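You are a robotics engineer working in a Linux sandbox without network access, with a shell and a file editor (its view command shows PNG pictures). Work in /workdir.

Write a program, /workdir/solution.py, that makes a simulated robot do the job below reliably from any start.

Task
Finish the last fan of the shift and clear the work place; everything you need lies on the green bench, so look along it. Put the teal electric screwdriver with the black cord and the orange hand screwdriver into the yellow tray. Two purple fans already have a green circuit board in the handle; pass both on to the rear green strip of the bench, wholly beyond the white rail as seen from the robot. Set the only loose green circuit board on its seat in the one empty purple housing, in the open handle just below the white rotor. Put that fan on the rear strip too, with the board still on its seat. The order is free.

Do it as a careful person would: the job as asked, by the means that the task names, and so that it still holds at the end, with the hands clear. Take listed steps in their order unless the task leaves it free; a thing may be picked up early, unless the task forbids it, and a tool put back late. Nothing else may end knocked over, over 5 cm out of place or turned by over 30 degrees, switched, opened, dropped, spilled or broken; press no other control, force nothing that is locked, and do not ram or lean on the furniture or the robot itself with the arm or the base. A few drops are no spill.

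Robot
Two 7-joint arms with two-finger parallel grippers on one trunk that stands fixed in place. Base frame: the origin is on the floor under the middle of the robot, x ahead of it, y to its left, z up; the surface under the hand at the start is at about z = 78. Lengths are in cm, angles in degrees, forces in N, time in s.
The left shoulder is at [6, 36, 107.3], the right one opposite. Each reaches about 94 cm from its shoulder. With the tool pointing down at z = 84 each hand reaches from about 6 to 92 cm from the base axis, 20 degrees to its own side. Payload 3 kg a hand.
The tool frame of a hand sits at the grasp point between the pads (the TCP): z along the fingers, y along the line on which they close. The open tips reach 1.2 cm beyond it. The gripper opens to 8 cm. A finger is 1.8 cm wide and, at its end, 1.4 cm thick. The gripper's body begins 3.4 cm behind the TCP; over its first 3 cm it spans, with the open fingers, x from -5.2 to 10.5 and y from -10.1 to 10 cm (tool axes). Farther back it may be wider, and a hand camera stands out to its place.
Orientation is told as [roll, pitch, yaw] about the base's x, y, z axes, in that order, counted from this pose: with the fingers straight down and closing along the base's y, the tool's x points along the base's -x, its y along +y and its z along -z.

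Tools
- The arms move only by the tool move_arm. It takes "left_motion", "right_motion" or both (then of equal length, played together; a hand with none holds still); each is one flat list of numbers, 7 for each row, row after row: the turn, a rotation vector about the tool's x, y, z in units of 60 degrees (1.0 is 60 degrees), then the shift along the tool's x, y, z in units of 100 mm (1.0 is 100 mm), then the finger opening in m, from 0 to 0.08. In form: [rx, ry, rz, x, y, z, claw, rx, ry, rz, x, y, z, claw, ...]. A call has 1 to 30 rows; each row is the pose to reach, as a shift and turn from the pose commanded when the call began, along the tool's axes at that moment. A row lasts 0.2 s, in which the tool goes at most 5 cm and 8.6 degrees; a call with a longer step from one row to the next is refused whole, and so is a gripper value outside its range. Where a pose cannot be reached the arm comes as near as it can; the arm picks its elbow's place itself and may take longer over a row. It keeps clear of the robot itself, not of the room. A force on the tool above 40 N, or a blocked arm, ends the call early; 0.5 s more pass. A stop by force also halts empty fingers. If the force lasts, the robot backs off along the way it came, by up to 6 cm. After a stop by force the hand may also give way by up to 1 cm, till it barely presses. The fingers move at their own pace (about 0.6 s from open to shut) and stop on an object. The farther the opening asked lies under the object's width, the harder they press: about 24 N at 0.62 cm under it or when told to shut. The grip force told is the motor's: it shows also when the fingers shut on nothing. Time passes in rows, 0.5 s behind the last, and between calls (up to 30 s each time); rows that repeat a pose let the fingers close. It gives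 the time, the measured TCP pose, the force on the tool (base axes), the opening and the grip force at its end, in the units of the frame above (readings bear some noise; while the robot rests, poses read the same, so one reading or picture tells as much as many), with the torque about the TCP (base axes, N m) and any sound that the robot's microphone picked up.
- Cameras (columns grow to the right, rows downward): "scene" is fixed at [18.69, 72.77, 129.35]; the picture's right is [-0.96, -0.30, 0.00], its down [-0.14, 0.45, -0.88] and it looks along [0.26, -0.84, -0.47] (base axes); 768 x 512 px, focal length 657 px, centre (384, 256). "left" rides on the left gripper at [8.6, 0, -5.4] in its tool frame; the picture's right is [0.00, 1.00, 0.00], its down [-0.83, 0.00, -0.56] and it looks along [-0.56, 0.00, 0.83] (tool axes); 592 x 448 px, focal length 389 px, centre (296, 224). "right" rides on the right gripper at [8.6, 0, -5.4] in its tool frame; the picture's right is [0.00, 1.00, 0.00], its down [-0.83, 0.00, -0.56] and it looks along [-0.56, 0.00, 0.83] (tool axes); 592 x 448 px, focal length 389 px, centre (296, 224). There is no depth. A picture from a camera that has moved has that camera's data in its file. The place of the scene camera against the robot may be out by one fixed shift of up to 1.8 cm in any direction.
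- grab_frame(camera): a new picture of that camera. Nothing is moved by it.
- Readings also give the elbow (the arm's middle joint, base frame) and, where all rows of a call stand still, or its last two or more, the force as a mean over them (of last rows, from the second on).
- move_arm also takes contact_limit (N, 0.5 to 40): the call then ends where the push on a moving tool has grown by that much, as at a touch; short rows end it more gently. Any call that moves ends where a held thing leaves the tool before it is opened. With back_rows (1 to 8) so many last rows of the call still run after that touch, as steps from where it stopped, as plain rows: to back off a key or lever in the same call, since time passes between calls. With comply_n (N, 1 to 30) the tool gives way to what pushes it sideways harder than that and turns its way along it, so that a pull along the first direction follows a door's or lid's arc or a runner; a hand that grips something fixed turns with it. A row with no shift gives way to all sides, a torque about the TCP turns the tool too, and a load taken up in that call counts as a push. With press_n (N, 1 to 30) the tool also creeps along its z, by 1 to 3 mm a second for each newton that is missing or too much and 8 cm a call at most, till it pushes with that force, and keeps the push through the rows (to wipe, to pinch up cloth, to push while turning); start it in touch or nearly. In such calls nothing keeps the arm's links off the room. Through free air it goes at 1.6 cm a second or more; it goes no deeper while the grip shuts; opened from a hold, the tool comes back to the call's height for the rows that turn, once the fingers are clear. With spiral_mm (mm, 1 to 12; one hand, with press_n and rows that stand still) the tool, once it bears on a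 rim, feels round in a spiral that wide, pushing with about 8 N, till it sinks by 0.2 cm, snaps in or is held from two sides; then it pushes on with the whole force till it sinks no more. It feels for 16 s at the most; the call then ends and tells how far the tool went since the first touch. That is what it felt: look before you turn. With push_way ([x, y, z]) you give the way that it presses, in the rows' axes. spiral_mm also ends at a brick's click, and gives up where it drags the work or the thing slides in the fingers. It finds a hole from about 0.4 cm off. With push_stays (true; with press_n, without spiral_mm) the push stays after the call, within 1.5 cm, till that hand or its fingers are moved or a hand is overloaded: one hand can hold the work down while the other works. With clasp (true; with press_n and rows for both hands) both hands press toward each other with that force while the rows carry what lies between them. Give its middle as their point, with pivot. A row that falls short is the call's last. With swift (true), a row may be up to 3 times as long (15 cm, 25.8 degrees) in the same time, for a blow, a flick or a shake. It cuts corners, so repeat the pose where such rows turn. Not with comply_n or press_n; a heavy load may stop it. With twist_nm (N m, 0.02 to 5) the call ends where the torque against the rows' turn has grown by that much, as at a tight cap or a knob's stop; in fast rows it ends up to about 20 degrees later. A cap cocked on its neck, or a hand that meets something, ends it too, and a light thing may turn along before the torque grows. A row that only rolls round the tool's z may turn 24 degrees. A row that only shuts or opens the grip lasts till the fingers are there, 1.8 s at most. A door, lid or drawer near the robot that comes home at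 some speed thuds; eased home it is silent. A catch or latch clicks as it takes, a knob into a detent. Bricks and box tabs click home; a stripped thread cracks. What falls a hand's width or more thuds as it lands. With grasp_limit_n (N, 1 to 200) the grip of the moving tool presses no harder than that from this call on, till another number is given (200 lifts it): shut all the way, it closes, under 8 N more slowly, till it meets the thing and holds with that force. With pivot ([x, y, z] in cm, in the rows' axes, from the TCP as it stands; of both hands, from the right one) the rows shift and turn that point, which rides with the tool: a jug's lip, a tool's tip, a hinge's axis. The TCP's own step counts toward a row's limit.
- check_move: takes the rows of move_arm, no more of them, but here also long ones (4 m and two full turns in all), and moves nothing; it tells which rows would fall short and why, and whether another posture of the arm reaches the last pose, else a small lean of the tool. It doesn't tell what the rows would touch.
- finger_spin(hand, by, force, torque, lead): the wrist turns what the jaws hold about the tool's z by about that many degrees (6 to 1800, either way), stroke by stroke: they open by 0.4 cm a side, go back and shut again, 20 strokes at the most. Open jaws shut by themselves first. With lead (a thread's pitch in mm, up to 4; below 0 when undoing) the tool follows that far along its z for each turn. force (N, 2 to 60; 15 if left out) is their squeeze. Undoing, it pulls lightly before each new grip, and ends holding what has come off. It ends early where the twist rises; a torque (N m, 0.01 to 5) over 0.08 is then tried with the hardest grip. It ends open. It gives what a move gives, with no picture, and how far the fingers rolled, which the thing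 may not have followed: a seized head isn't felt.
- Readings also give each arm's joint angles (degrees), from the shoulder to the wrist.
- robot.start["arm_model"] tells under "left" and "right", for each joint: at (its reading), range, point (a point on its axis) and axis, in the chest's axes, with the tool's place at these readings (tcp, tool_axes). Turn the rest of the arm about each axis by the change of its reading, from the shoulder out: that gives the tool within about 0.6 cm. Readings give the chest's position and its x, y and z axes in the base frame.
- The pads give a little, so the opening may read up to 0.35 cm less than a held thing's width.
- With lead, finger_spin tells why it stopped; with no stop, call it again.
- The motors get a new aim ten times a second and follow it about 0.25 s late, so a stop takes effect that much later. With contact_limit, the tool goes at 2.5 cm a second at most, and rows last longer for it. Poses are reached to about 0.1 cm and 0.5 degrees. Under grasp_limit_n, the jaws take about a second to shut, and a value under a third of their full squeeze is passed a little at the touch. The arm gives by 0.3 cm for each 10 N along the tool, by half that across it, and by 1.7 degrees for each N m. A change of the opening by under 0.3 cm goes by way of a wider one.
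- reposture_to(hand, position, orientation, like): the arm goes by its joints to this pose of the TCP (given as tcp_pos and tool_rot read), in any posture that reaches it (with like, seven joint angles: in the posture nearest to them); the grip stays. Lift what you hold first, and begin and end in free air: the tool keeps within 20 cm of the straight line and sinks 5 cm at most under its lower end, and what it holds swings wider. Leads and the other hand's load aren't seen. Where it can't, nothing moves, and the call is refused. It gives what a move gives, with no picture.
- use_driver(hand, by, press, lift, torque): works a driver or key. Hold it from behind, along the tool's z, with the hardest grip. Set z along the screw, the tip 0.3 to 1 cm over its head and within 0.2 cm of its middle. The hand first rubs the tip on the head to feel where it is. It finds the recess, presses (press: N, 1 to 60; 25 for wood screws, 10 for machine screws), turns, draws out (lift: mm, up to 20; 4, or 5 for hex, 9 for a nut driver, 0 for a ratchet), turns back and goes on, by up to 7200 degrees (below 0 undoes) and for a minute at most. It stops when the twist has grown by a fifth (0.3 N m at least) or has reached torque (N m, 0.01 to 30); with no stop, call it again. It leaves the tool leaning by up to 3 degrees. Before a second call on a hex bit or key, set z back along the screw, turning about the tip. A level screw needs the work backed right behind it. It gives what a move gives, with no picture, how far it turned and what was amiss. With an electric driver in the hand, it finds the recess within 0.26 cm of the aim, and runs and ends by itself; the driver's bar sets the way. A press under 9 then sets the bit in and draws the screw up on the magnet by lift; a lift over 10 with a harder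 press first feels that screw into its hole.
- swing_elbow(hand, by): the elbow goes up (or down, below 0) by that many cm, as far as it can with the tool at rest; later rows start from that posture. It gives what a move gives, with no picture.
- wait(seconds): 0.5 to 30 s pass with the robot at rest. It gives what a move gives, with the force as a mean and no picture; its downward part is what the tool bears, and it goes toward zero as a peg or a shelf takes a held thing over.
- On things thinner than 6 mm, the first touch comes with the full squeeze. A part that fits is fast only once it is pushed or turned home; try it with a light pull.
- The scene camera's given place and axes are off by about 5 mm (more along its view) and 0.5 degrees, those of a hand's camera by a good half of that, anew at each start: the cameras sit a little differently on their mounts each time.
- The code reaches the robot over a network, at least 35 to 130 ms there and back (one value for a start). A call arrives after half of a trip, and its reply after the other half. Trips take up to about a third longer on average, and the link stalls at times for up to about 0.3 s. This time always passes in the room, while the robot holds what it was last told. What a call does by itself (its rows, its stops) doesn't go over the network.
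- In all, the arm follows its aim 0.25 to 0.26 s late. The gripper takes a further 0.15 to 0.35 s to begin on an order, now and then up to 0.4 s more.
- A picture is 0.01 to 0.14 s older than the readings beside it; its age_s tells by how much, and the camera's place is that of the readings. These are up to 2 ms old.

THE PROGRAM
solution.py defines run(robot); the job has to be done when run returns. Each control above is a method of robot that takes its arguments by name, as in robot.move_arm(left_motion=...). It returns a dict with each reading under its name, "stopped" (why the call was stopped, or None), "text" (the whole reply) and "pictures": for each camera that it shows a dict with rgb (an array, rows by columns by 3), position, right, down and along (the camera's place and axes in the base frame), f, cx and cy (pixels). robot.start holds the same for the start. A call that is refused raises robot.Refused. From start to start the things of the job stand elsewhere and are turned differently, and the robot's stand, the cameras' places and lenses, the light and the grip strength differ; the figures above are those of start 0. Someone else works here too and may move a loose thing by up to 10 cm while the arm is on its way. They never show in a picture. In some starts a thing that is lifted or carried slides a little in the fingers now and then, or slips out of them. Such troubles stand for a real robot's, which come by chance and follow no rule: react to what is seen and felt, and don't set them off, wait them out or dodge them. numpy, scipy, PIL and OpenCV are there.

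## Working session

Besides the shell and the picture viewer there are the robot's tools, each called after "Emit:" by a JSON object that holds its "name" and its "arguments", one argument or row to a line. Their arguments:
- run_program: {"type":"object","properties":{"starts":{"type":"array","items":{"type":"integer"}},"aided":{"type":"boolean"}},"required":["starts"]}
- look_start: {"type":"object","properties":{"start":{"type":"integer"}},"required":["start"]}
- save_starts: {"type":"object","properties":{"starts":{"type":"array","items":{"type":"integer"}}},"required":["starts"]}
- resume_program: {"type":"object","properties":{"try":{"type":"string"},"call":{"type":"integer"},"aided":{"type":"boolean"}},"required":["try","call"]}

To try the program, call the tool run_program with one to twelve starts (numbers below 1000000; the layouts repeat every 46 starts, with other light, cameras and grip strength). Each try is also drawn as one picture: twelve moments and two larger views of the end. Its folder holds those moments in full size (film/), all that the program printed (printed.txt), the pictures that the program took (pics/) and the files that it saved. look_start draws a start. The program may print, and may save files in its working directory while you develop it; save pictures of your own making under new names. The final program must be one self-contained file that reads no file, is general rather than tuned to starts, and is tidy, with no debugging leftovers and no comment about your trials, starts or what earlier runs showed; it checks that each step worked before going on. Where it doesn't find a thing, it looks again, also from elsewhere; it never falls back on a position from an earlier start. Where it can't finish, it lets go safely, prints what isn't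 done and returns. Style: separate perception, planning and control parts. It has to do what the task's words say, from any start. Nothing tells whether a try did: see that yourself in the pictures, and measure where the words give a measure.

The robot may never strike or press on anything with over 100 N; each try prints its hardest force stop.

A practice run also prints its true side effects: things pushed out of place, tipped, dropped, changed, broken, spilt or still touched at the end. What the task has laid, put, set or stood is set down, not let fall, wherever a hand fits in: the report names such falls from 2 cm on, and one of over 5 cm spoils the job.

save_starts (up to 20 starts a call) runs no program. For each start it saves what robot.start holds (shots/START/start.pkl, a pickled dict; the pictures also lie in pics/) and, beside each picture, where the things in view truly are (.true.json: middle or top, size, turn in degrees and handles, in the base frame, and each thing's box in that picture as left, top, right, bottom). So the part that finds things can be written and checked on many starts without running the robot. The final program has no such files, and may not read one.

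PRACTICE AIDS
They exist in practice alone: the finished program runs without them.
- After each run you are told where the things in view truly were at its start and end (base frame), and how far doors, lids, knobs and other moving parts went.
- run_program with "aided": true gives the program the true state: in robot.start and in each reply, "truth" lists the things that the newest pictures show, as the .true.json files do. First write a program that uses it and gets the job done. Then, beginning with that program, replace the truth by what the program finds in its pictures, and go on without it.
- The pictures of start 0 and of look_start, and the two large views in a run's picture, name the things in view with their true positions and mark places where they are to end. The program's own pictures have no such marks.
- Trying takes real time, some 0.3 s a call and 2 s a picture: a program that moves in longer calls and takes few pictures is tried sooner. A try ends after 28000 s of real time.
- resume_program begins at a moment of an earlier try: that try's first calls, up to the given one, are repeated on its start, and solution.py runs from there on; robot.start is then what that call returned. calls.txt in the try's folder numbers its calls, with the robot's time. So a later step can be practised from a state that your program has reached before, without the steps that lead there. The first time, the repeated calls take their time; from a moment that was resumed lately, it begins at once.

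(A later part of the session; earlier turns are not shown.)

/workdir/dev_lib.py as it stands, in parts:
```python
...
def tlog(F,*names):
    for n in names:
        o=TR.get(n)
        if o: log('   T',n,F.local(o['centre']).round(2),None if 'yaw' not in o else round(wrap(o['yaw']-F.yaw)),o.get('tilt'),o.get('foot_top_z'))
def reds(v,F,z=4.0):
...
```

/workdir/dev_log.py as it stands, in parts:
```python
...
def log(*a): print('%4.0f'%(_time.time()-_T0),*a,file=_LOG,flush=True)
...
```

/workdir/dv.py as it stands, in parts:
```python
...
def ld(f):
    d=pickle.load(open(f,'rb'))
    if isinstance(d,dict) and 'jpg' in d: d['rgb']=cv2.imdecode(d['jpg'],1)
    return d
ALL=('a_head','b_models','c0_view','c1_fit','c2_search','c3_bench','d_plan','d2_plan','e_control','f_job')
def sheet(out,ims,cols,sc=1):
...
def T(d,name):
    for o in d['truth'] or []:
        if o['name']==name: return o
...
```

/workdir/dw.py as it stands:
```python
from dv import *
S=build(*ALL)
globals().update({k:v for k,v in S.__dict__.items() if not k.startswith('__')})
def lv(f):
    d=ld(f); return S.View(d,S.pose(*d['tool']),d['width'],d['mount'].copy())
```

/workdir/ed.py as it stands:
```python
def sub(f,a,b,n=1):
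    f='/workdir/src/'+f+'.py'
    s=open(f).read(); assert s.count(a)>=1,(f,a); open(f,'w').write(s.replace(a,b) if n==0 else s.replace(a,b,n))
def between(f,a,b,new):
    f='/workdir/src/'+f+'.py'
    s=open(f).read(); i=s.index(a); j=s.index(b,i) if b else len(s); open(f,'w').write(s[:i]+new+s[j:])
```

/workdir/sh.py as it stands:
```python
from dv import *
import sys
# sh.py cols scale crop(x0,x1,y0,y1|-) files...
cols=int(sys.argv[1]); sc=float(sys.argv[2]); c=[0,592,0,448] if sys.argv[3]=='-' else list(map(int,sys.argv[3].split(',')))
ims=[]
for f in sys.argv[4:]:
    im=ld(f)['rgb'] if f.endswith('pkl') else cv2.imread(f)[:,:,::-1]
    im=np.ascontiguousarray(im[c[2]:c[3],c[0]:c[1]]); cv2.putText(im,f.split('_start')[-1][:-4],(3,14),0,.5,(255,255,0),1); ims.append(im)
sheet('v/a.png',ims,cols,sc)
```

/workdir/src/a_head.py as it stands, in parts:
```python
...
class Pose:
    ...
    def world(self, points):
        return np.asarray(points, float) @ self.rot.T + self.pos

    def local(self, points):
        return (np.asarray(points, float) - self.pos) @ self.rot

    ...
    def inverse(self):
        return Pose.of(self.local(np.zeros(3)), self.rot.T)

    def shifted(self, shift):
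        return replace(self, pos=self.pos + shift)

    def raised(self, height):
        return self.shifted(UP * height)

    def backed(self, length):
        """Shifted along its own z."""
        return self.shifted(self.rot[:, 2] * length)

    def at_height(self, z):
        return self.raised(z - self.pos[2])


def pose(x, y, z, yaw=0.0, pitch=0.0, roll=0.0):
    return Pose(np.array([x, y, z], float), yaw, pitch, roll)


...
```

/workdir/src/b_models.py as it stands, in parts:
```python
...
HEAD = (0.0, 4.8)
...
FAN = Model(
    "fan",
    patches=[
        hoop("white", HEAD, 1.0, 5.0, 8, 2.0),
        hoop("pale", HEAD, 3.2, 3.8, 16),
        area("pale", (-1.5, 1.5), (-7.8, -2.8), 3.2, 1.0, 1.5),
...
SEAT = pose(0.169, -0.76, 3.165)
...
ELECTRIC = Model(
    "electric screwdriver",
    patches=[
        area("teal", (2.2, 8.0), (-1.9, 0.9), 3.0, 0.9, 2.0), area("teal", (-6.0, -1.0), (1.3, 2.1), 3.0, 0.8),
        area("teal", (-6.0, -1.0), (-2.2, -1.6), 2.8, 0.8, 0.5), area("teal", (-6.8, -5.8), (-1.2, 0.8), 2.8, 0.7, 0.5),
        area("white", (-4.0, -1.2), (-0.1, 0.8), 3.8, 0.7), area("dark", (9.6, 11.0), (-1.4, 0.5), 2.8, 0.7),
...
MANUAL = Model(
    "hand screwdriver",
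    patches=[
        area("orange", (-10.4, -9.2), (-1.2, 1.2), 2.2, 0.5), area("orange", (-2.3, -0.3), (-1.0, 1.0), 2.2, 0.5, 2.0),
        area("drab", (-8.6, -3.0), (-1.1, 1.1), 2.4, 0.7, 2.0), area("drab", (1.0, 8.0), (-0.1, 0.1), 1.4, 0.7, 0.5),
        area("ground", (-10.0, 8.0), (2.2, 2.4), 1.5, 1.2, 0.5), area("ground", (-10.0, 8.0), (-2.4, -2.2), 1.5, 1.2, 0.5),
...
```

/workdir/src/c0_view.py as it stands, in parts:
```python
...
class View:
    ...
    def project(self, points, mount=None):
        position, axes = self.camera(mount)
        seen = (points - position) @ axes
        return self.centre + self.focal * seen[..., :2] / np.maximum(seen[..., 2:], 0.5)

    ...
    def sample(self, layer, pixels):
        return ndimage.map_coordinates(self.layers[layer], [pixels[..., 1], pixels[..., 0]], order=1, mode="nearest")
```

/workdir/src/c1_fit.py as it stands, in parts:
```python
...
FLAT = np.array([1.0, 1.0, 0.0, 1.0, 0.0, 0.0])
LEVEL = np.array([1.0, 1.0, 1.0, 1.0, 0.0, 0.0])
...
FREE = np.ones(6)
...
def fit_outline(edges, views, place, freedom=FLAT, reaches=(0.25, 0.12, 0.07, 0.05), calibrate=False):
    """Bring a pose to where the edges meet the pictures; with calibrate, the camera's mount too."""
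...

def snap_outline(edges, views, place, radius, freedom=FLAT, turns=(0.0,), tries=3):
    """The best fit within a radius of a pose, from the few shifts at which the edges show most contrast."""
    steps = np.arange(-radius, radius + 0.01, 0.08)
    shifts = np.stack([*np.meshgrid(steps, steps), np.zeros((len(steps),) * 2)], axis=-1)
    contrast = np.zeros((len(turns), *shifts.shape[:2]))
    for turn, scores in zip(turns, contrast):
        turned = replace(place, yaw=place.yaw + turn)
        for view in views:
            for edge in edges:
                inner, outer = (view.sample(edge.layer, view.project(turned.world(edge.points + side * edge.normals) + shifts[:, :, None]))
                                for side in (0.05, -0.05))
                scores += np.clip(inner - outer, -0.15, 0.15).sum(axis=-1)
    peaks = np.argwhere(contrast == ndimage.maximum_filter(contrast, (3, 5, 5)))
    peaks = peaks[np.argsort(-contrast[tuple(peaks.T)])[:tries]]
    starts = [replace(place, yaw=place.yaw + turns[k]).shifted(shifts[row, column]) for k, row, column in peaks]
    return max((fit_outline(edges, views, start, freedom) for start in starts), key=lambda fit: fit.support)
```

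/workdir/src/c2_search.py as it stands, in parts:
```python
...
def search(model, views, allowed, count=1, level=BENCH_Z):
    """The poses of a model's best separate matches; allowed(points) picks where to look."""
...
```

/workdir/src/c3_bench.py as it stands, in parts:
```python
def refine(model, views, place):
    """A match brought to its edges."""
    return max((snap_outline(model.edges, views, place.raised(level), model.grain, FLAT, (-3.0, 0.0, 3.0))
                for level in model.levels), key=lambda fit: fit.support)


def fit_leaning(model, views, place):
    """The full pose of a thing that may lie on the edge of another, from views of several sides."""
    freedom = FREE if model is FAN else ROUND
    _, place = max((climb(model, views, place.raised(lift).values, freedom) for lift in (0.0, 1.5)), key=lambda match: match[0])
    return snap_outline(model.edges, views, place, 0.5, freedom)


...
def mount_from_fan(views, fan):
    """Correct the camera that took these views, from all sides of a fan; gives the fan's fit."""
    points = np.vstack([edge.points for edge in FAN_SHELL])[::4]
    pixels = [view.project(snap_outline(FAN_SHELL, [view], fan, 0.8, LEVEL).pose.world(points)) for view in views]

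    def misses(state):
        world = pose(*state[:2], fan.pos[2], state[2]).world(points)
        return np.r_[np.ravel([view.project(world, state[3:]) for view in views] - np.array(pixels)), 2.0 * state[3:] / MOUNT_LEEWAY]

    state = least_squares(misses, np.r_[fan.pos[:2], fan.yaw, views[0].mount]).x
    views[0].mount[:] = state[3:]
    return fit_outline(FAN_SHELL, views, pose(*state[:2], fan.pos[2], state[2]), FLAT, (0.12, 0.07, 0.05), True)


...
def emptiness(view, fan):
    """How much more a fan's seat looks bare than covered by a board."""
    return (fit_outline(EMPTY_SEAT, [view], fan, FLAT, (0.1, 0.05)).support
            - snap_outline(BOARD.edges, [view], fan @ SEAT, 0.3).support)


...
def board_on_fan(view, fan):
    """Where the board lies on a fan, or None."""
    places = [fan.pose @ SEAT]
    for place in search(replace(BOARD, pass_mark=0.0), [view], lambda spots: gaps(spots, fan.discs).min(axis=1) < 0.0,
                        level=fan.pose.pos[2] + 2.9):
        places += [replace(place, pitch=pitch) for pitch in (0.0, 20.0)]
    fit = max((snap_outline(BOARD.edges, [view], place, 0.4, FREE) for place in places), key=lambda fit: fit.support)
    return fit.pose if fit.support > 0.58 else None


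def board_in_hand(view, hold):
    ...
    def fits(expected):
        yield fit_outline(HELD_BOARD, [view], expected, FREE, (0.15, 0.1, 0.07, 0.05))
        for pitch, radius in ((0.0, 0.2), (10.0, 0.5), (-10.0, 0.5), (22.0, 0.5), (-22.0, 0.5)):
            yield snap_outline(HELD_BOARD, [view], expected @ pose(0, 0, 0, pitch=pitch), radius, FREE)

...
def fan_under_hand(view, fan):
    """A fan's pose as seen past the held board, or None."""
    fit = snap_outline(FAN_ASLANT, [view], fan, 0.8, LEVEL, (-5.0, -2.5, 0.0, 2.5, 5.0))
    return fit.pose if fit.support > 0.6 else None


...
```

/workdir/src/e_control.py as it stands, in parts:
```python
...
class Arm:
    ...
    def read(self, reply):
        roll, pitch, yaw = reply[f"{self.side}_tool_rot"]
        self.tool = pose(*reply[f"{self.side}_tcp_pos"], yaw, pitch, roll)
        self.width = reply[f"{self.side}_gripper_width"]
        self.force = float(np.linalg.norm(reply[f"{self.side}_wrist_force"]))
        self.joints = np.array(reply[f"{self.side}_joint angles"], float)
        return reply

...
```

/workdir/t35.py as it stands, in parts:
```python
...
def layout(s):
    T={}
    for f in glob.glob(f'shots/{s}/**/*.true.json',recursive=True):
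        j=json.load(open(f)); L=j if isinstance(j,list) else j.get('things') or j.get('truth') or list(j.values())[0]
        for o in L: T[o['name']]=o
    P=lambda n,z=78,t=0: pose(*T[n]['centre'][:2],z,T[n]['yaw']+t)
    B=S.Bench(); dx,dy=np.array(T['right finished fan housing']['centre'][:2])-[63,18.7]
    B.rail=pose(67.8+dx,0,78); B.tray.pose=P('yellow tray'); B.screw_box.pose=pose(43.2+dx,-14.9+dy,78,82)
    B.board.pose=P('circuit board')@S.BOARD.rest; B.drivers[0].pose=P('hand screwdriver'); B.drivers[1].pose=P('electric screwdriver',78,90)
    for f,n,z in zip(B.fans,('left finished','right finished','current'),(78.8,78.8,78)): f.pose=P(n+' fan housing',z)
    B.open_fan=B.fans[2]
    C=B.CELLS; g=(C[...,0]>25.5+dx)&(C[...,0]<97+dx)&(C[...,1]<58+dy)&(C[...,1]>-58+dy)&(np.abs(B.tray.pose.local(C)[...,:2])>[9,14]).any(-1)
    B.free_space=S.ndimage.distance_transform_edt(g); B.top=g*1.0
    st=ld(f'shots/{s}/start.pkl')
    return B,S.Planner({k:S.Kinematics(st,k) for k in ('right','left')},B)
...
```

```bash
cd /workdir && for s in 0 2 7 11; do echo == $s; sed -n '/first finished/,$p' runs/033_start$s/log.txt | grep -E "DROP|confirm|fit_lean|TROUBLE [^S]|still" | grep -v "yellow" | sed -E 's/^ *[0-9]+ +//; s/screwdriver//g; s/fit_leaning .*(\[.*\]).*=>/LEAN \1/' | cut -c1-110 | awk '/DROP/{n=4} n>0{print; n--} /TROUBLE/{print}'; done
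```

```text
== 0
DROP fan (66.69 28.01 80.17|-94.9 0.2 -0.1)
confirm v13 fan fit0.50(66.25 28.27 78.00|-95.9 0.0 0.0) moved 0.5
LEAN [v13 v14 v15] fit0.94(66.70 28.05 79.34|-94.2 -0.9 -9.2)
still v16 0.90 (-0.03 0.07 0.01|-0.0 0.0 -0.0)
DROP fan (64.81 18.52 80.24|-92.5 -0.3 0.1)
confirm v20 fan fit0.98(64.91 18.60 78.80|-92.2 0.0 0.0) moved 0.8
still v21 0.95 (-0.02 0.07 0.00|-0.0 -0.0 0.0)
confirm v22 fan fit0.98(81.22 16.06 78.00|-89.7 0.0 0.0) moved 0.2
DROP hand  (52.22 -30.95 82.48|9.1 -0.0 0.1)
confirm v27 hand  fit0.44(52.59 -31.51 78.00|3.3 0.0 0.0) moved 0.7
confirm v29 electric  fit0.89(29.72 -26.08 78.00|96.6 0.0 0.0) moved 0.1
still v30 0.47 (0.02 0.01 0.00|1.0 -0.0 0.0)
DROP electric  (45.75 -11.60 82.97|96.7 0.1 -0.2)
confirm v32 electric  fit0.36(45.38 -10.87 78.00|82.6 0.0 0.0) moved 0.8
LEAN [v32 v33 v34] fit0.61(45.59 -11.11 81.13|83.6 15.7 0.0)
still v35 0.59 (0.05 0.07 0.02|-1.1 0.0 0.3)
DROP electric  (47.70 -32.80 83.34|42.1 4.7 -0.3)
confirm v37 electric  fit0.36(47.25 -34.13 78.00|38.9 0.0 0.0) moved 1.4
LEAN [v37 v38 v39] fit0.47(47.96 -33.09 81.45|39.6 -3.5 0.0)
== 2
DROP fan (71.78 27.94 80.22|-95.0 -0.2 0.2)
confirm v13 fan fit0.65(72.44 28.05 78.80|-96.1 0.0 0.0) moved 1.0
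LEAN [v13 v14 v15] fit0.91(71.87 27.93 79.28|-94.9 -1.0 -8.8)
still v16 0.93 (-0.04 0.05 0.01|0.1 -0.0 0.0)
DROP fan (71.87 18.19 80.18|-92.2 0.1 -0.1)
confirm v20 fan fit0.49(71.84 18.27 78.80|-93.6 0.0 0.0) moved 0.8
LEAN [v20 v21 v22] fit0.93(71.97 18.16 79.25|-92.4 -0.4 -8.7)
still v23 0.94 (-0.01 -0.00 -0.00|-0.0 0.0 -0.0)
DROP hand  (52.06 -6.43 82.88|92.2 -0.2 0.0)
confirm v29 hand  fit0.53(52.63 -6.62 78.00|94.5 0.0 0.0) moved 0.6
LEAN [v29 v30 v31] fit0.45(52.68 -6.67 79.64|95.1 16.1 0.0)
still v32 0.44 (0.13 0.08 0.04|-0.5 0.0 0.1)
DROP hand  (50.73 -25.99 83.33|95.3 7.6 0.4)
confirm v34 hand  fit0.37(50.44 -27.45 78.00|91.9 0.0 0.0) moved 1.5
LEAN [v34 v35 v36] fit0.29(51.00 -26.70 79.92|90.9 -13.9 0.0)
confirm v38 electric  fit0.72(34.72 -26.00 78.00|96.8 0.0 0.0) moved 0.4
DROP electric  (54.27 -41.06 84.00|97.3 -0.2 0.2)
confirm v44 electric  fit0.59(54.51 -40.98 78.00|96.8 0.0 0.0) moved 0.3
LEAN [v44 v45 v46] fit0.38(54.66 -40.72 79.09|97.1 -6.6 0.0)
still v47 0.37 (0.13 0.10 -0.02|-0.1 -0.0 -0.0)
DROP electric  (55.42 -42.42 82.56|97.9 -3.2 0.1)
confirm v49 electric  fit0.50(55.47 -42.14 78.00|98.3 0.0 0.0) moved 0.3
LEAN [v49 v50 v51] fit0.40(55.27 -41.85 79.02|101.0 -3.2 0.0)
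still v52 0.21 (0.09 0.01 -0.01|-0.9 -0.0 -0.0)
TROUBLE Trouble the electric  is no longer where it was (55.36 -42.82 85.80|-79.2 3.6 -0.4) [4, 14, -12, 136, 
TROUBLE Trouble the electric  is no longer where it was (55.50 -42.86 84.79|98.5 -0.5 0.2) [-14, 15, 6, 137, -
TROUBLE Trouble the electric  is no longer where it was (55.52 -42.82 84.83|-81.7 0.3 -0.2) [-40, 18, 30, 137,
== 7
DROP fan (70.01 33.12 80.24|-95.3 0.1 -0.2)
confirm v13 fan fit0.94(70.13 33.04 78.80|-95.9 0.0 0.0) moved 0.8
still v14 0.89 (-0.07 0.00 0.00|0.1 -0.0 0.0)
confirm v15 fan fit0.98(86.22 33.93 78.00|-89.9 0.0 0.0) moved 0.2
DROP fan (70.05 23.60 80.10|-92.8 0.0 -0.1)
confirm v18 fan fit0.95(70.03 23.59 78.80|-93.2 0.0 0.0) moved 0.8
still v19 0.89 (-0.01 0.00 0.00|0.2 -0.0 0.0)
confirm v20 fan fit0.97(86.57 22.00 78.00|-90.3 0.0 0.0) moved 0.2
DROP hand  (58.42 -23.68 82.66|21.4 0.1 0.1)
confirm v25 hand  fit0.35(57.96 -24.01 78.00|21.6 0.0 0.0) moved 0.5
LEAN [v25 v26 v27] fit0.50(58.29 -23.75 81.97|20.9 4.6 0.0)
still v28 0.25 (-0.01 0.05 -0.00|0.6 0.0 -0.0)
TROUBLE Trouble the hand  is no longer where it was (54.69 -25.06 89.21|-158.9 -4.5 0.0) [-8, 11, 21, 134, -7,
DROP hand  (56.06 -25.95 82.76|18.6 1.1 0.0)
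confirm v35 hand  fit0.43(57.11 -27.70 78.00|2.2 0.0 0.0) moved 2.1
confirm v37 electric  fit0.67(34.63 -20.90 78.00|96.7 0.0 0.0) moved 0.2
still v38 0.35 (0.00 -0.04 0.00|0.2 -0.0 0.0)
DROP electric  (46.24 -28.21 82.60|52.8 -0.0 -0.3)
confirm v43 electric  fit0.36(45.79 -29.58 78.00|53.3 0.0 0.0) moved 1.5
LEAN [v43 v44 v45] fit0.33(46.52 -28.50 81.46|49.2 -5.0 0.0)
still v46 0.41 (0.14 0.25 -0.01|3.1 -0.0 0.3)
DROP electric  (49.64 -32.09 83.39|39.1 -2.7 0.1)
confirm v48 electric  fit0.17(51.93 -33.93 78.00|44.0 0.0 0.0) moved 2.9
LEAN [v48 v49 v50] fit0.19(51.09 -33.11 78.68|38.6 -8.0 0.0)
confirm v52 electric  fit0.26(50.77 -31.63 78.00|32.2 0.0 0.0) moved 1.1
== 11
DROP fan (61.80 43.28 80.15|-94.8 0.1 0.1)
confirm v13 fan fit0.50(61.91 43.48 78.80|-97.1 0.0 0.0) moved 0.8
LEAN [v13 v14 v15] fit0.54(62.16 43.91 79.47|-96.1 8.7 -6.6)
still v16 0.38 (0.10 0.11 0.03|-0.2 0.0 0.0)
TROUBLE Touched the held thing met something on its way down (72.43 43.92 82.32|-0.5 0.1 -0.2) [-13, 40, 7, 99
DROP fan (61.39 33.41 80.29|-92.8 -0.4 -0.0)
confirm v24 fan fit0.64(62.19 33.73 78.80|-94.5 0.0 0.0) moved 1.1
LEAN [v24 v25 v26] fit0.48(61.78 33.54 79.74|-93.6 -0.8 -6.1)
still v27 0.60 (0.08 0.13 0.01|0.9 -0.1 0.0)
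DROP hand  (45.89 26.50 83.61|41.3 -0.0 0.1)
confirm v33 hand  fit0.72(46.41 25.66 78.00|43.8 0.0 0.0) moved 1.0
LEAN [v33 v34 v35] fit0.61(46.30 25.53 77.79|43.9 4.7 0.0)
confirm v37 electric  fit0.80(24.72 -11.09 78.00|97.0 0.0 0.0) moved 0.4
DROP electric  (31.92 -23.75 83.20|106.9 0.2 0.3)
confirm v40 electric  fit0.70(31.18 -23.82 78.00|104.4 0.0 0.0) moved 0.8
LEAN [v40 v41 v42] fit0.41(31.12 -23.97 78.32|103.5 3.6 0.0)
```

```bash
cd /workdir && python sh.py 4 0.8 - runs/033_start0/v{32,37}.pkl runs/033_start2/v{34,44}.pkl runs/033_start7/v{25,48}.pkl runs/033_start11/v{33,40,13,14,15,24}.pkl; grep -E "carry|DROP" runs/033_start11/log.txt runs/033_start2/log.txt| cut -c13-120
```

```text
rt11/log.txt: 203    carry n 3 z 83.2..83.2 mid [55.0, 44.0, 83.0] w 4.22
rt11/log.txt: 212    DROP fan (61.80 43.28 80.15|-94.8 0.1 0.1)
rt11/log.txt: 286    carry n 9 z 83.6..84.9 mid [65.0, 44.0, 85.0] w 4.19
rt11/log.txt: 306    carry n 9 z 83.7..84.9 mid [65.0, 44.0, 85.0] w 4.18
rt11/log.txt: 386    carry n 9 z 83.5..84.4 mid [65.0, 44.0, 84.0] w 4.16
rt11/log.txt: 465    carry n 3 z 83.2..83.2 mid [55.0, 34.0, 83.0] w 4.2
rt11/log.txt: 472    DROP fan (61.39 33.41 80.29|-92.8 -0.4 -0.0)
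rt11/log.txt: 546    carry n 9 z 83.6..84.7 mid [65.0, 33.0, 84.0] w 4.14
rt11/log.txt: 617    carry n 9 z 82.1..85.5 mid [37.0, 28.0, 82.0] w 3.18
rt11/log.txt: 622    DROP hand screwdriver (45.89 26.50 83.61|41.3 -0.0 0.1)
rt11/log.txt: 696    carry n 10 z 82.1..84.5 mid [28.0, -20.0, 85.0] w 5.03
rt11/log.txt: 707    DROP electric screwdriver (31.92 -23.75 83.20|106.9 0.2 0.3)
rt2/log.txt: 198    carry n 3 z 83.2..83.2 mid [65.0, 28.0, 83.0] w 4.21
rt2/log.txt: 208    DROP fan (71.78 27.94 80.22|-95.0 -0.2 0.2)
rt2/log.txt: 289    carry n 9 z 83.7..85.2 mid [75.0, 28.0, 85.0] w 4.22
rt2/log.txt: 349    carry n 3 z 83.2..83.2 mid [65.0, 19.0, 83.0] w 4.18
rt2/log.txt: 357    DROP fan (71.87 18.19 80.18|-92.2 0.1 -0.1)
rt2/log.txt: 434    carry n 9 z 83.7..85.1 mid [75.0, 17.0, 85.0] w 4.2
rt2/log.txt: 524    carry n 21 z 82.1..84.7 mid [54.0, 8.0, 85.0] w 3.21
rt2/log.txt: 537    DROP hand screwdriver (52.06 -6.43 82.88|92.2 -0.2 0.0)
rt2/log.txt: 605    carry n 12 z 85.8..88.6 mid [52.0, -21.0, 86.0] w 3.26
rt2/log.txt: 615    DROP hand screwdriver (50.73 -25.99 83.33|95.3 7.6 0.4)
rt2/log.txt: 696    carry n 9 z 82.1..82.1 mid [35.0, -19.0, 82.0] w 5.02
rt2/log.txt: 767    carry n 20 z 83.5..86.0 mid [45.0, -28.0, 85.0] w 5.03
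rt2/log.txt: 789    DROP electric screwdriver (54.27 -41.06 84.00|97.3 -0.2 0.2)
rt2/log.txt: 839    carry n 2 z 84.5..84.5 mid [56.0, -43.0, 84.0] w 5.0
rt2/log.txt: 848    DROP electric screwdriver (55.42 -42.42 82.56|97.9 -3.2 0.1)
rt2/log.txt: 973    carry n 3 z 84.5..84.5 mid [56.0, -44.0, 84.0] w 5.12
```

View /workdir/v/a.png

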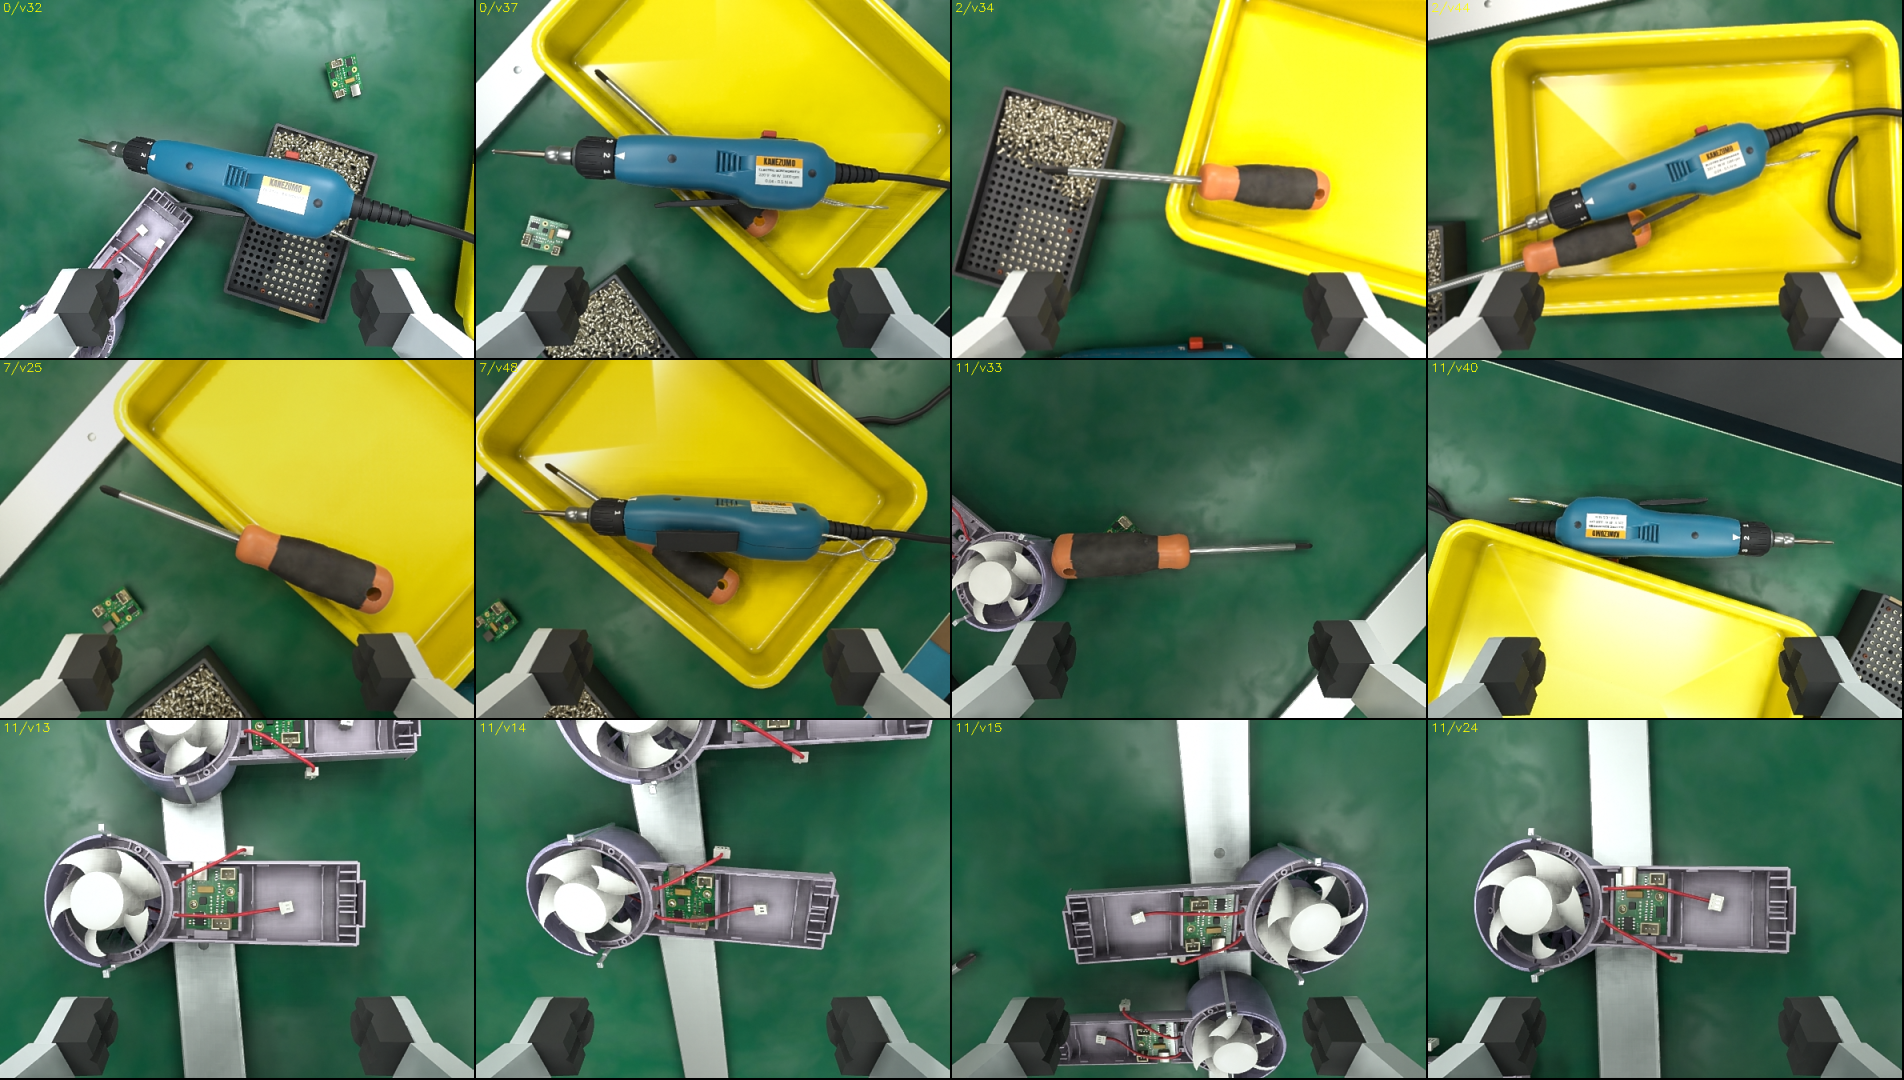

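```bash
cd /workdir && for d in runs/02[3-9]_* runs/031_*; do [ -f $d/printed.txt ] && n=$(grep -c "left the fingers" $d/printed.txt) && echo "$d $(grep "left the fingers" $d/printed.txt | cut -d: -f1 | cut -c1-14 | tr '\n' ';')"; done; cat > t46.py <<'E'
from dw import *
import sys,re,time
CEN={'hand screwdriver':(MANUAL,(-0.4,0,1.5)),'electric screwdriver':(ELECTRIC,(3.6,0,1.9))}
for s in (0,2,7,11):
  for l in open(f'runs/033_start{s}/log.txt'):
    m=re.search(r'fit_leaning (.*?) \[(.*?)\] \((.*?)\) => fit(....)\((.*?)\)',l)
    if not m: continue
    name=m[1]; vs=[f'runs/033_start{s}/{v}.pkl' for v in m[2].split()]; P=lambda t:pose(*map(float,t.replace('|',' ').split()))
    p=P(m[5]); d=ld(vs[0])
    if name=='fan':
        V=[lv(v) for v in vs]; p0=P(m[3]); out=[]
        for views in (V[:1],V):
            t0=time.time(); top=pose(0,0,3.6)
            f=max((snap_outline(FAN.edges,views,p0@top@pose(0,0,0.3,0,a,b)@top.inverse(),0.5,FREE,tries=2) for a,b in ((0,0),(8,0),(-8,0),(0,8),(0,-8))),key=lambda f:f.support)
            out.append('%.2f %s %.1fs'%(f.support,np.round(f.pose.values,1),time.time()-t0))
        t=min((o for o in d['truth'] if o['name'].endswith('housing')),key=lambda o:np.linalg.norm(np.array(o['centre'])-p.pos))
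        print(s,'fan',m[4],np.round(p.values,1),*out,'true',t['centre'],t['yaw'],t['tilt'])
    else:
        t=T(d,name); print(s,name[:4],m[4],'err',np.round(p.local(t['centre']),1),'yaw',round(p.yaw),t['yaw'],'pitch',round(p.pitch),t['tilt'],t['foot_top_z'])
E
python t46.py
```

```text
runs/029_start6 board onto its;
runs/029_start8 board onto its;
0 fan 0.94 [ 66.7  28.   79.3 -94.2  -0.9  -9.2] 0.55 [ 66.4  28.3  78.3 -95.4   0.5  -3.1] 0.3s 0.36 [ 66.4  27.8  78.5 -95.4  -7.8  -1.9] 1.0s true [67.0, 28.1, 81.8] -94.0 9
0 elec 0.61 err [0.  0.  1.8] yaw 84 -7.0 pitch 16 73 [77.8, 88.0]
0 elec 0.47 err [0.1 0.1 2. ] yaw 40 -51.0 pitch -4 95 [80.4, 86.6]
2 fan 0.91 [ 71.9  27.9  79.3 -94.9  -1.   -8.8] 0.93 [ 71.9  28.   79.3 -94.9  -0.7  -9.1] 0.3s 0.92 [ 71.9  27.9  79.3 -94.9  -1.1  -8.9] 1.0s true [72.1, 28.0, 81.8] -95.0 9
2 fan 0.93 [ 72.   18.2  79.2 -92.4  -0.4  -8.7] 0.95 [ 71.9  18.2  79.3 -92.4  -0.1  -8.9] 0.3s 0.51 [ 71.3  18.2  79.3 -92.5  -0.4  -9. ] 1.0s true [72.2, 18.1, 81.7] -92.0 9
2 hand 0.45 err [-0.  -0.1  1.8] yaw 95 93.0 pitch 16 28 [77.1, 85.8]
2 hand 0.29 err [0.4 0.6 2.5] yaw 91 92.0 pitch -14 19 [77.5, 87.3]
2 elec 0.38 err [-0.1  0.1  1.6] yaw 97 7.0 pitch -7 96 [77.6, 83.8]
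2 elec 0.40 err [ 0.1 -0.3  1.9] yaw 101 8.0 pitch -3 95 [77.7, 84.0]
2 elec 0.34 err [ 0.1 -0.1  1.9] yaw 97 8.0 pitch -4 95 [77.7, 84.0]
7 hand 0.50 err [-0.   0.   1.5] yaw 21 21.0 pitch 5 0 [82.0, 85.1]
7 hand 0.43 err [ 0.  -0.1  1.9] yaw 21 21.0 pitch 2 0 [82.0, 85.1]
7 elec 0.33 err [0.  0.3 2. ] yaw 49 -37.0 pitch -5 95 [80.3, 86.6]
7 elec 0.19 err [0.3 0.6 3.8] yaw 39 -54.0 pitch -8 90 [79.3, 85.8]
7 elec 0.31 err [0.5 0.  2.3] yaw 38 -54.0 pitch -6 90 [79.3, 85.8]
11 fan 0.54 [ 62.2  43.9  79.5 -96.1   8.7  -6.6] 0.56 [ 62.1  43.3  79.6 -97.7  -0.9   5.5] 0.3s 0.41 [ 61.4  43.4  79.5 -96.4   0.2  -7.7] 1.0s true [62.3, 43.2, 81.7] -96.0 9
11 fan 0.55 [ 62.1  43.5  79.7 -95.   -0.3  -5.6] 0.60 [ 62.1  43.5  79.7 -96.4   0.7   5.5] 0.3s 0.44 [ 61.3  43.6  79.4 -94.9   0.5  -8.6] 1.0s true [62.2, 43.4, 81.8] -94.0 9
11 fan 0.48 [ 61.8  33.5  79.7 -93.6  -0.8  -6.1] 0.97 [ 61.6  33.7  79.4 -93.1   0.   -9.8] 0.4s 0.69 [ 61.6  33.7  79.4 -93.1   0.5  -9.7] 1.0s true [61.9, 33.5, 81.8] -93.0 10
11 hand 0.61 err [-0.  -0.3  1.9] yaw 44 41.0 pitch 5 59 [76.6, 82.9]
11 elec 0.41 err [-0.   0.1  1.6] yaw 104 14.0 pitch 4 90 [78.0, 81.8]
```

```bash
cd /workdir && for d in runs/02[3-7]_*; do echo "$d $(grep -E "TROUBLE.*(Slipped|left the)" $d/log.txt | awk '{print $1}' | tr '\n' ' ')"; done | awk 'NF>1'; grep -B3 "TROUBLE Slipped" runs/025_*/log.txt runs/029_*/log.txt| grep -E "bring|carry|TROUBLE|seat_b" | sed -E 's/runs.//; s/.log.txt.//; s/ +/ /g; s/screwdriver//' | cut -c1-130; cat > t47.py <<'E'
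from dw import *
import sys,re,time
P=lambda t:pose(*map(float,t.replace('|',' ').split()))
cases=[]
for d in glob.glob('runs/033_*')+glob.glob('runs/025_*'):
  for l in open(d+'/log.txt'):
    m=re.search(r'confirm (v\d+) fan fit(....)\((.*?)\)',l)
    if m and float(m[2])<.8: cases.append((d,m[1],P(m[3])))
    m=re.search(r'confirm (v\d+) True fan\((.*?)\) moved \S+ (\S+)',l)
    if m and float(m[3])<.8: cases.append((d,m[1],P(m[2])))
for d,n,p0 in cases[:16]:
    V=[lv(f'{d}/{n}.pkl')]; t0=time.time()
    hub=pose(*HEAD,5.0); p=(p0@hub).at_height(83.4)
    f=max((snap_outline(FAN.edges,V,p@pose(0,0,0,0,a,b)@hub.inverse(),0.7,FREE,(-2.5,0,2.5),tries=2) for a in (-7,0,7) for b in (-9,0,9)),key=lambda f:f.support)
    f2=snap_outline(FAN.edges,V,f.pose,0.3,FREE)
    print(d[5:],n,'%.2f %.2f %s %.1fs'%(f.support,f2.support,np.round(f2.pose.values,1),time.time()-t0))
E
python t47.py
```

```text
runs/025_start3 939 
runs/025_start5 902 
runs/025_start6 1241 1354 
025_start3 933 carry n 19 z 83.5..84.5 w 5.01
025_start3 939 ! bring Slipped stopped in row 4 (left hand): the held thing left the tool; the commanded pose is now the measured 
025_start3 939 TROUBLE Slipped stopped in row 4 (left hand): the held thing left the tool; the commanded pose is now the measured 
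025_start5 879 carry n 29 z 83.2..85.8 w 4.18
025_start5 902 ! bring Slipped stopped in row 11 (right hand): the held thing left the tool; the commanded pose is now the measure
025_start5 902 TROUBLE Slipped stopped in row 11 (right hand): the held thing left the tool; the commanded pose is now the measure
025_start61211 > seat_board right False
025_start61241 ! seat_board Slipped stopped in row 7 (right hand): the held thing left the tool; the commanded pose is now the mea
025_start61241 TROUBLE Slipped stopped in row 7 (right hand): the held thing left the tool; the commanded pose is now the measured
025_start61351 carry n 6 z 82.1..82.1 w 3.23
025_start61354 ! bring Slipped stopped in row 3 (left hand): the held thing left the tool; the commanded pose is now the measured 
025_start61354 TROUBLE Slipped stopped in row 3 (left hand): the held thing left the tool; the commanded pose is now the measured 
029_start6 267 > seat_board right None
029_start6 294 ! seat_board Slipped the held thing left the fingers
029_start6 294 TROUBLE Slipped the held thing left the fingers (45.83 11.23 81.26|103.4 -5.9 0.0) [31, 35, 18, 114, -11, 30, -48]
029_start8 209 carry n 30 z 81.5..85.6 w 0.91
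029_start8 215 ! seat_board Slipped the held thing left the fingers
029_start8 215 TROUBLE Slipped the held thing left the fingers (53.21 12.79 81.61|-142.2 -2.4 -0.1) [-5, 26, 28, 130, -21, 29, -10
033_start11 v13 0.76 0.76 [ 62.4  43.3  78.8 -96.5  -2.1  -2.7] 1.0s
033_start11 v17 0.77 0.78 [ 62.2  43.4  78.8 -95.3  -2.5  -2.6] 1.0s
033_start11 v24 0.97 0.97 [ 61.6  33.7  79.4 -93.1   0.   -9.8] 1.0s
033_start2 v13 0.93 0.93 [ 71.9  28.   79.3 -94.9  -0.7  -9.1] 1.0s
033_start2 v20 0.66 0.65 [ 72.4  18.2  78.8 -91.6   1.9  -1.8] 1.1s
033_start0 v13 0.57 0.57 [ 67.5  27.4  77.4 -92.5  -7.    6.7] 1.1s
025_start5 v54 0.65 0.63 [  50.1    5.5   78.9 -106.9   10.5    4.9] 1.0s
025_start6 v16 0.89 0.89 [  61.3   19.7   77.8 -114.6    5.6   11.7] 1.1s
025_start6 v18 0.93 0.93 [  61.2   19.7   77.8 -114.7    5.1   11.2] 1.0s
025_start6 v20 0.93 0.92 [  60.5   18.4   77.7 -101.6    1.8   11.1] 1.0s
025_start6 v22 0.94 0.94 [  60.6   18.5   77.7 -101.6    2.2   11.4] 1.0s
025_start6 v24 0.95 0.95 [  60.6   18.4   77.7 -101.6    2.2   11.4] 1.0s
025_start6 v26 0.94 0.94 [  60.5   18.5   77.7 -101.5    2.2   11.1] 1.0s
025_start4 v8 0.99 0.99 [ 68.1  38.   78.8 -96.1   0.   -0.2] 1.0s
025_start4 v9 0.97 0.97 [ 68.   28.8  78.8 -93.1   0.2  -0.2] 1.1s
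```

```bash
cd /workdir && python - <<'E'
from ed import *
between('c1_fit',"def snap_outline",None,'''def snap_outline(edges, views, places, radius, freedom=FLAT, tries=3):
    """The best fit within a radius of any of these poses, from the few shifts at which the edges show most contrast."""
    steps = np.arange(-radius, radius + 0.01, 0.08)
    shifts = np.stack([*np.meshgrid(steps, steps), np.zeros((len(steps),) * 2)], axis=-1)
    contrast = np.zeros((len(places), *shifts.shape[:2]))
    for (place, scores), view, edge in product(zip(places, contrast), views, edges):
        inner, outer = (view.sample(edge.layer, view.project(place.world(edge.points + side * edge.normals) + shifts[:, :, None]))
                        for side in (0.05, -0.05))
        scores += np.clip(inner - outer, -0.15, 0.15).sum(axis=-1)
    peaks = np.argwhere(contrast == ndimage.maximum_filter(contrast, (3, 5, 5)))
    peaks = peaks[np.argsort(-contrast[tuple(peaks.T)])[:tries]]
    starts = [places[k].shifted(shifts[row, column]) for k, row, column in peaks]
    return max((fit_outline(edges, views, start, freedom) for start in starts), key=lambda fit: fit.support)
''')
sub('a_head',"    def backed(",'''    def turned(self, angle):
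        return replace(self, yaw=self.yaw + angle)

    def backed(''')
sub('c3_bench',"snap_outline(model.edges, views, place.raised(level), model.grain, FLAT, (-3.0, 0.0, 3.0))","snap_outline(model.edges, views, [place.raised(level).turned(turn) for turn in (-3, 0, 3)], model.grain)")
sub('c3_bench',"snap_outline(model.edges, views, place, 0.5, freedom)","snap_outline(model.edges, views, [place], 0.5, freedom)")
sub('c3_bench',"[view], fan, 0.8, LEVEL).pose","[view], [fan], 0.8, LEVEL).pose")
sub('c3_bench',"[view], fan @ SEAT, 0.3)","[view], [fan @ SEAT], 0.3)")
sub('c3_bench',"[view], place, 0.4, FREE)","[view], [place], 0.4, FREE)")
sub('c3_bench',"[view], expected @ pose(0, 0, 0, pitch=pitch), radius","[view], [expected @ pose(0, 0, 0, pitch=pitch)], radius")
sub('c3_bench',"[view], fan, 0.8, LEVEL, (-5.0, -2.5, 0.0, 2.5, 5.0))","[view], [fan.turned(turn) for turn in np.arange(-5.0, 5.1, 2.5)], 0.8, LEVEL)")
s=open('t47.py').read()
i=s.index("    hub=")
s=s[:i]+'''    hub=pose(*HEAD,5.0); p0=search(FAN,V,lambda s:np.linalg.norm(s-(p0@hub).pos[:2],axis=1)<3)[0]; p=p0@hub
    ps=[p.raised(z)@pose(0,0,0,t,a,b)@hub.inverse() for z in (0.3,0.8) for a in (-7,0,7) for t in (-2.5,0,2.5) for b in range(-12,13,3)]
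    f=snap_outline(FAN.edges,V,ps,0.8,FREE,tries=8)
    print(d[5:],n,'%.2f %s %.1fs'%(f.support,np.round(f.pose.values,1),time.time()-t0), np.round(p.local((f.pose@hub).pos),1))
'''
open('t47.py','w').write(s.replace('[:16]','[:10]'))
E
grep -n "snap_outline" src/*.py | wc -l; python t47.py
```

```text
8
033_start11 v13 0.70 [ 62.5  43.2  78.7 -96.9  -3.5  -0.3] 3.4s [-0.3  0.9  0.6]
033_start11 v17 0.57 [ 61.2  43.5  79.4 -94.2  -2.4  -9.7] 3.6s [-0.2  1.   0.5]
033_start11 v24 0.97 [ 61.6  33.7  79.4 -93.1   0.   -9.8] 3.4s [-0.2  0.   0.5]
033_start2 v13 0.53 [ 71.5  28.   78.3 -94.8  -2.7  -7.7] 3.4s [ 0.   0.9 -0.4]
033_start2 v20 0.53 [ 71.3  17.7  79.6 -91.1  -8.5  -9.1] 3.3s [-0.6  0.8  0.7]
033_start0 v13 0.95 [ 66.7  28.1  79.3 -94.2  -0.7  -9.4] 3.3s [-0.2  1.1  0.5]
025_start5 v54 0.95 [  49.     5.1   78.  -107.5   -1.     0.2] 3.3s [ 0.1 -0.1  0. ]
025_start6 v16 0.89 [  61.3   19.7   77.8 -114.6    5.6   11.7] 3.3s [ 0.1 -0.9  0.6]
025_start6 v18 0.93 [  61.2   19.7   77.8 -114.7    5.    11.2] 3.3s [ 0.2 -0.5  0.6]
025_start6 v20 0.92 [  60.5   18.4   77.7 -101.6    1.7   11. ] 3.4s [-0.1 -1.   0.6]
```

```bash
cd /workdir && python - <<'E'
s=open('t47.py').read()
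s=s.replace("p=p0@hub","hub=pose(0,-1,3.6); p=p0@hub").replace("for z in (0.3,0.8)","for z in (0.0,0.7,1.4)").replace("ps,0.8","ps,1.2")
open('t47.py','w').write(s)
E
python t47.py
```

```text
033_start11 v13 0.96 [ 62.   43.4  79.3 -95.6  -0.3  -9.2] 9.7s [-0.   0.9  1.4]
033_start11 v17 0.64 [ 61.4  43.9  78.8 -95.    3.8 -15.1] 9.5s [-0.1  1.5  0.9]
033_start11 v24 0.97 [ 61.6  33.7  79.4 -93.1   0.   -9.8] 9.7s [ 0.  -0.1  1.5]
033_start2 v13 0.93 [ 71.9  28.   79.3 -94.9  -0.7  -9.1] 9.6s [0.2 1.2 1.4]
033_start2 v20 0.95 [ 71.9  18.2  79.3 -92.4  -0.1  -8.9] 9.6s [-0.2  1.3  1.4]
033_start0 v13 0.95 [ 66.7  28.1  79.3 -94.2  -0.7  -9.4] 9.9s [-0.   1.   1.4]
025_start5 v54 0.95 [  49.     5.1   78.  -107.5   -1.     0.2] 9.8s [ 0.  -0.1 -0. ]
025_start6 v16 0.89 [  61.3   19.7   77.8 -114.6    5.5   11.7] 10.5s [-0.  -0.5 -0.5]
025_start6 v18 0.93 [  61.2   19.7   77.8 -114.7    5.    11.2] 9.5s [ 0.1 -0.2 -0.5]
025_start6 v20 0.92 [  60.5   18.4   77.7 -101.6    1.8   11.1] 9.8s [ 0.  -0.6 -0.5]
```

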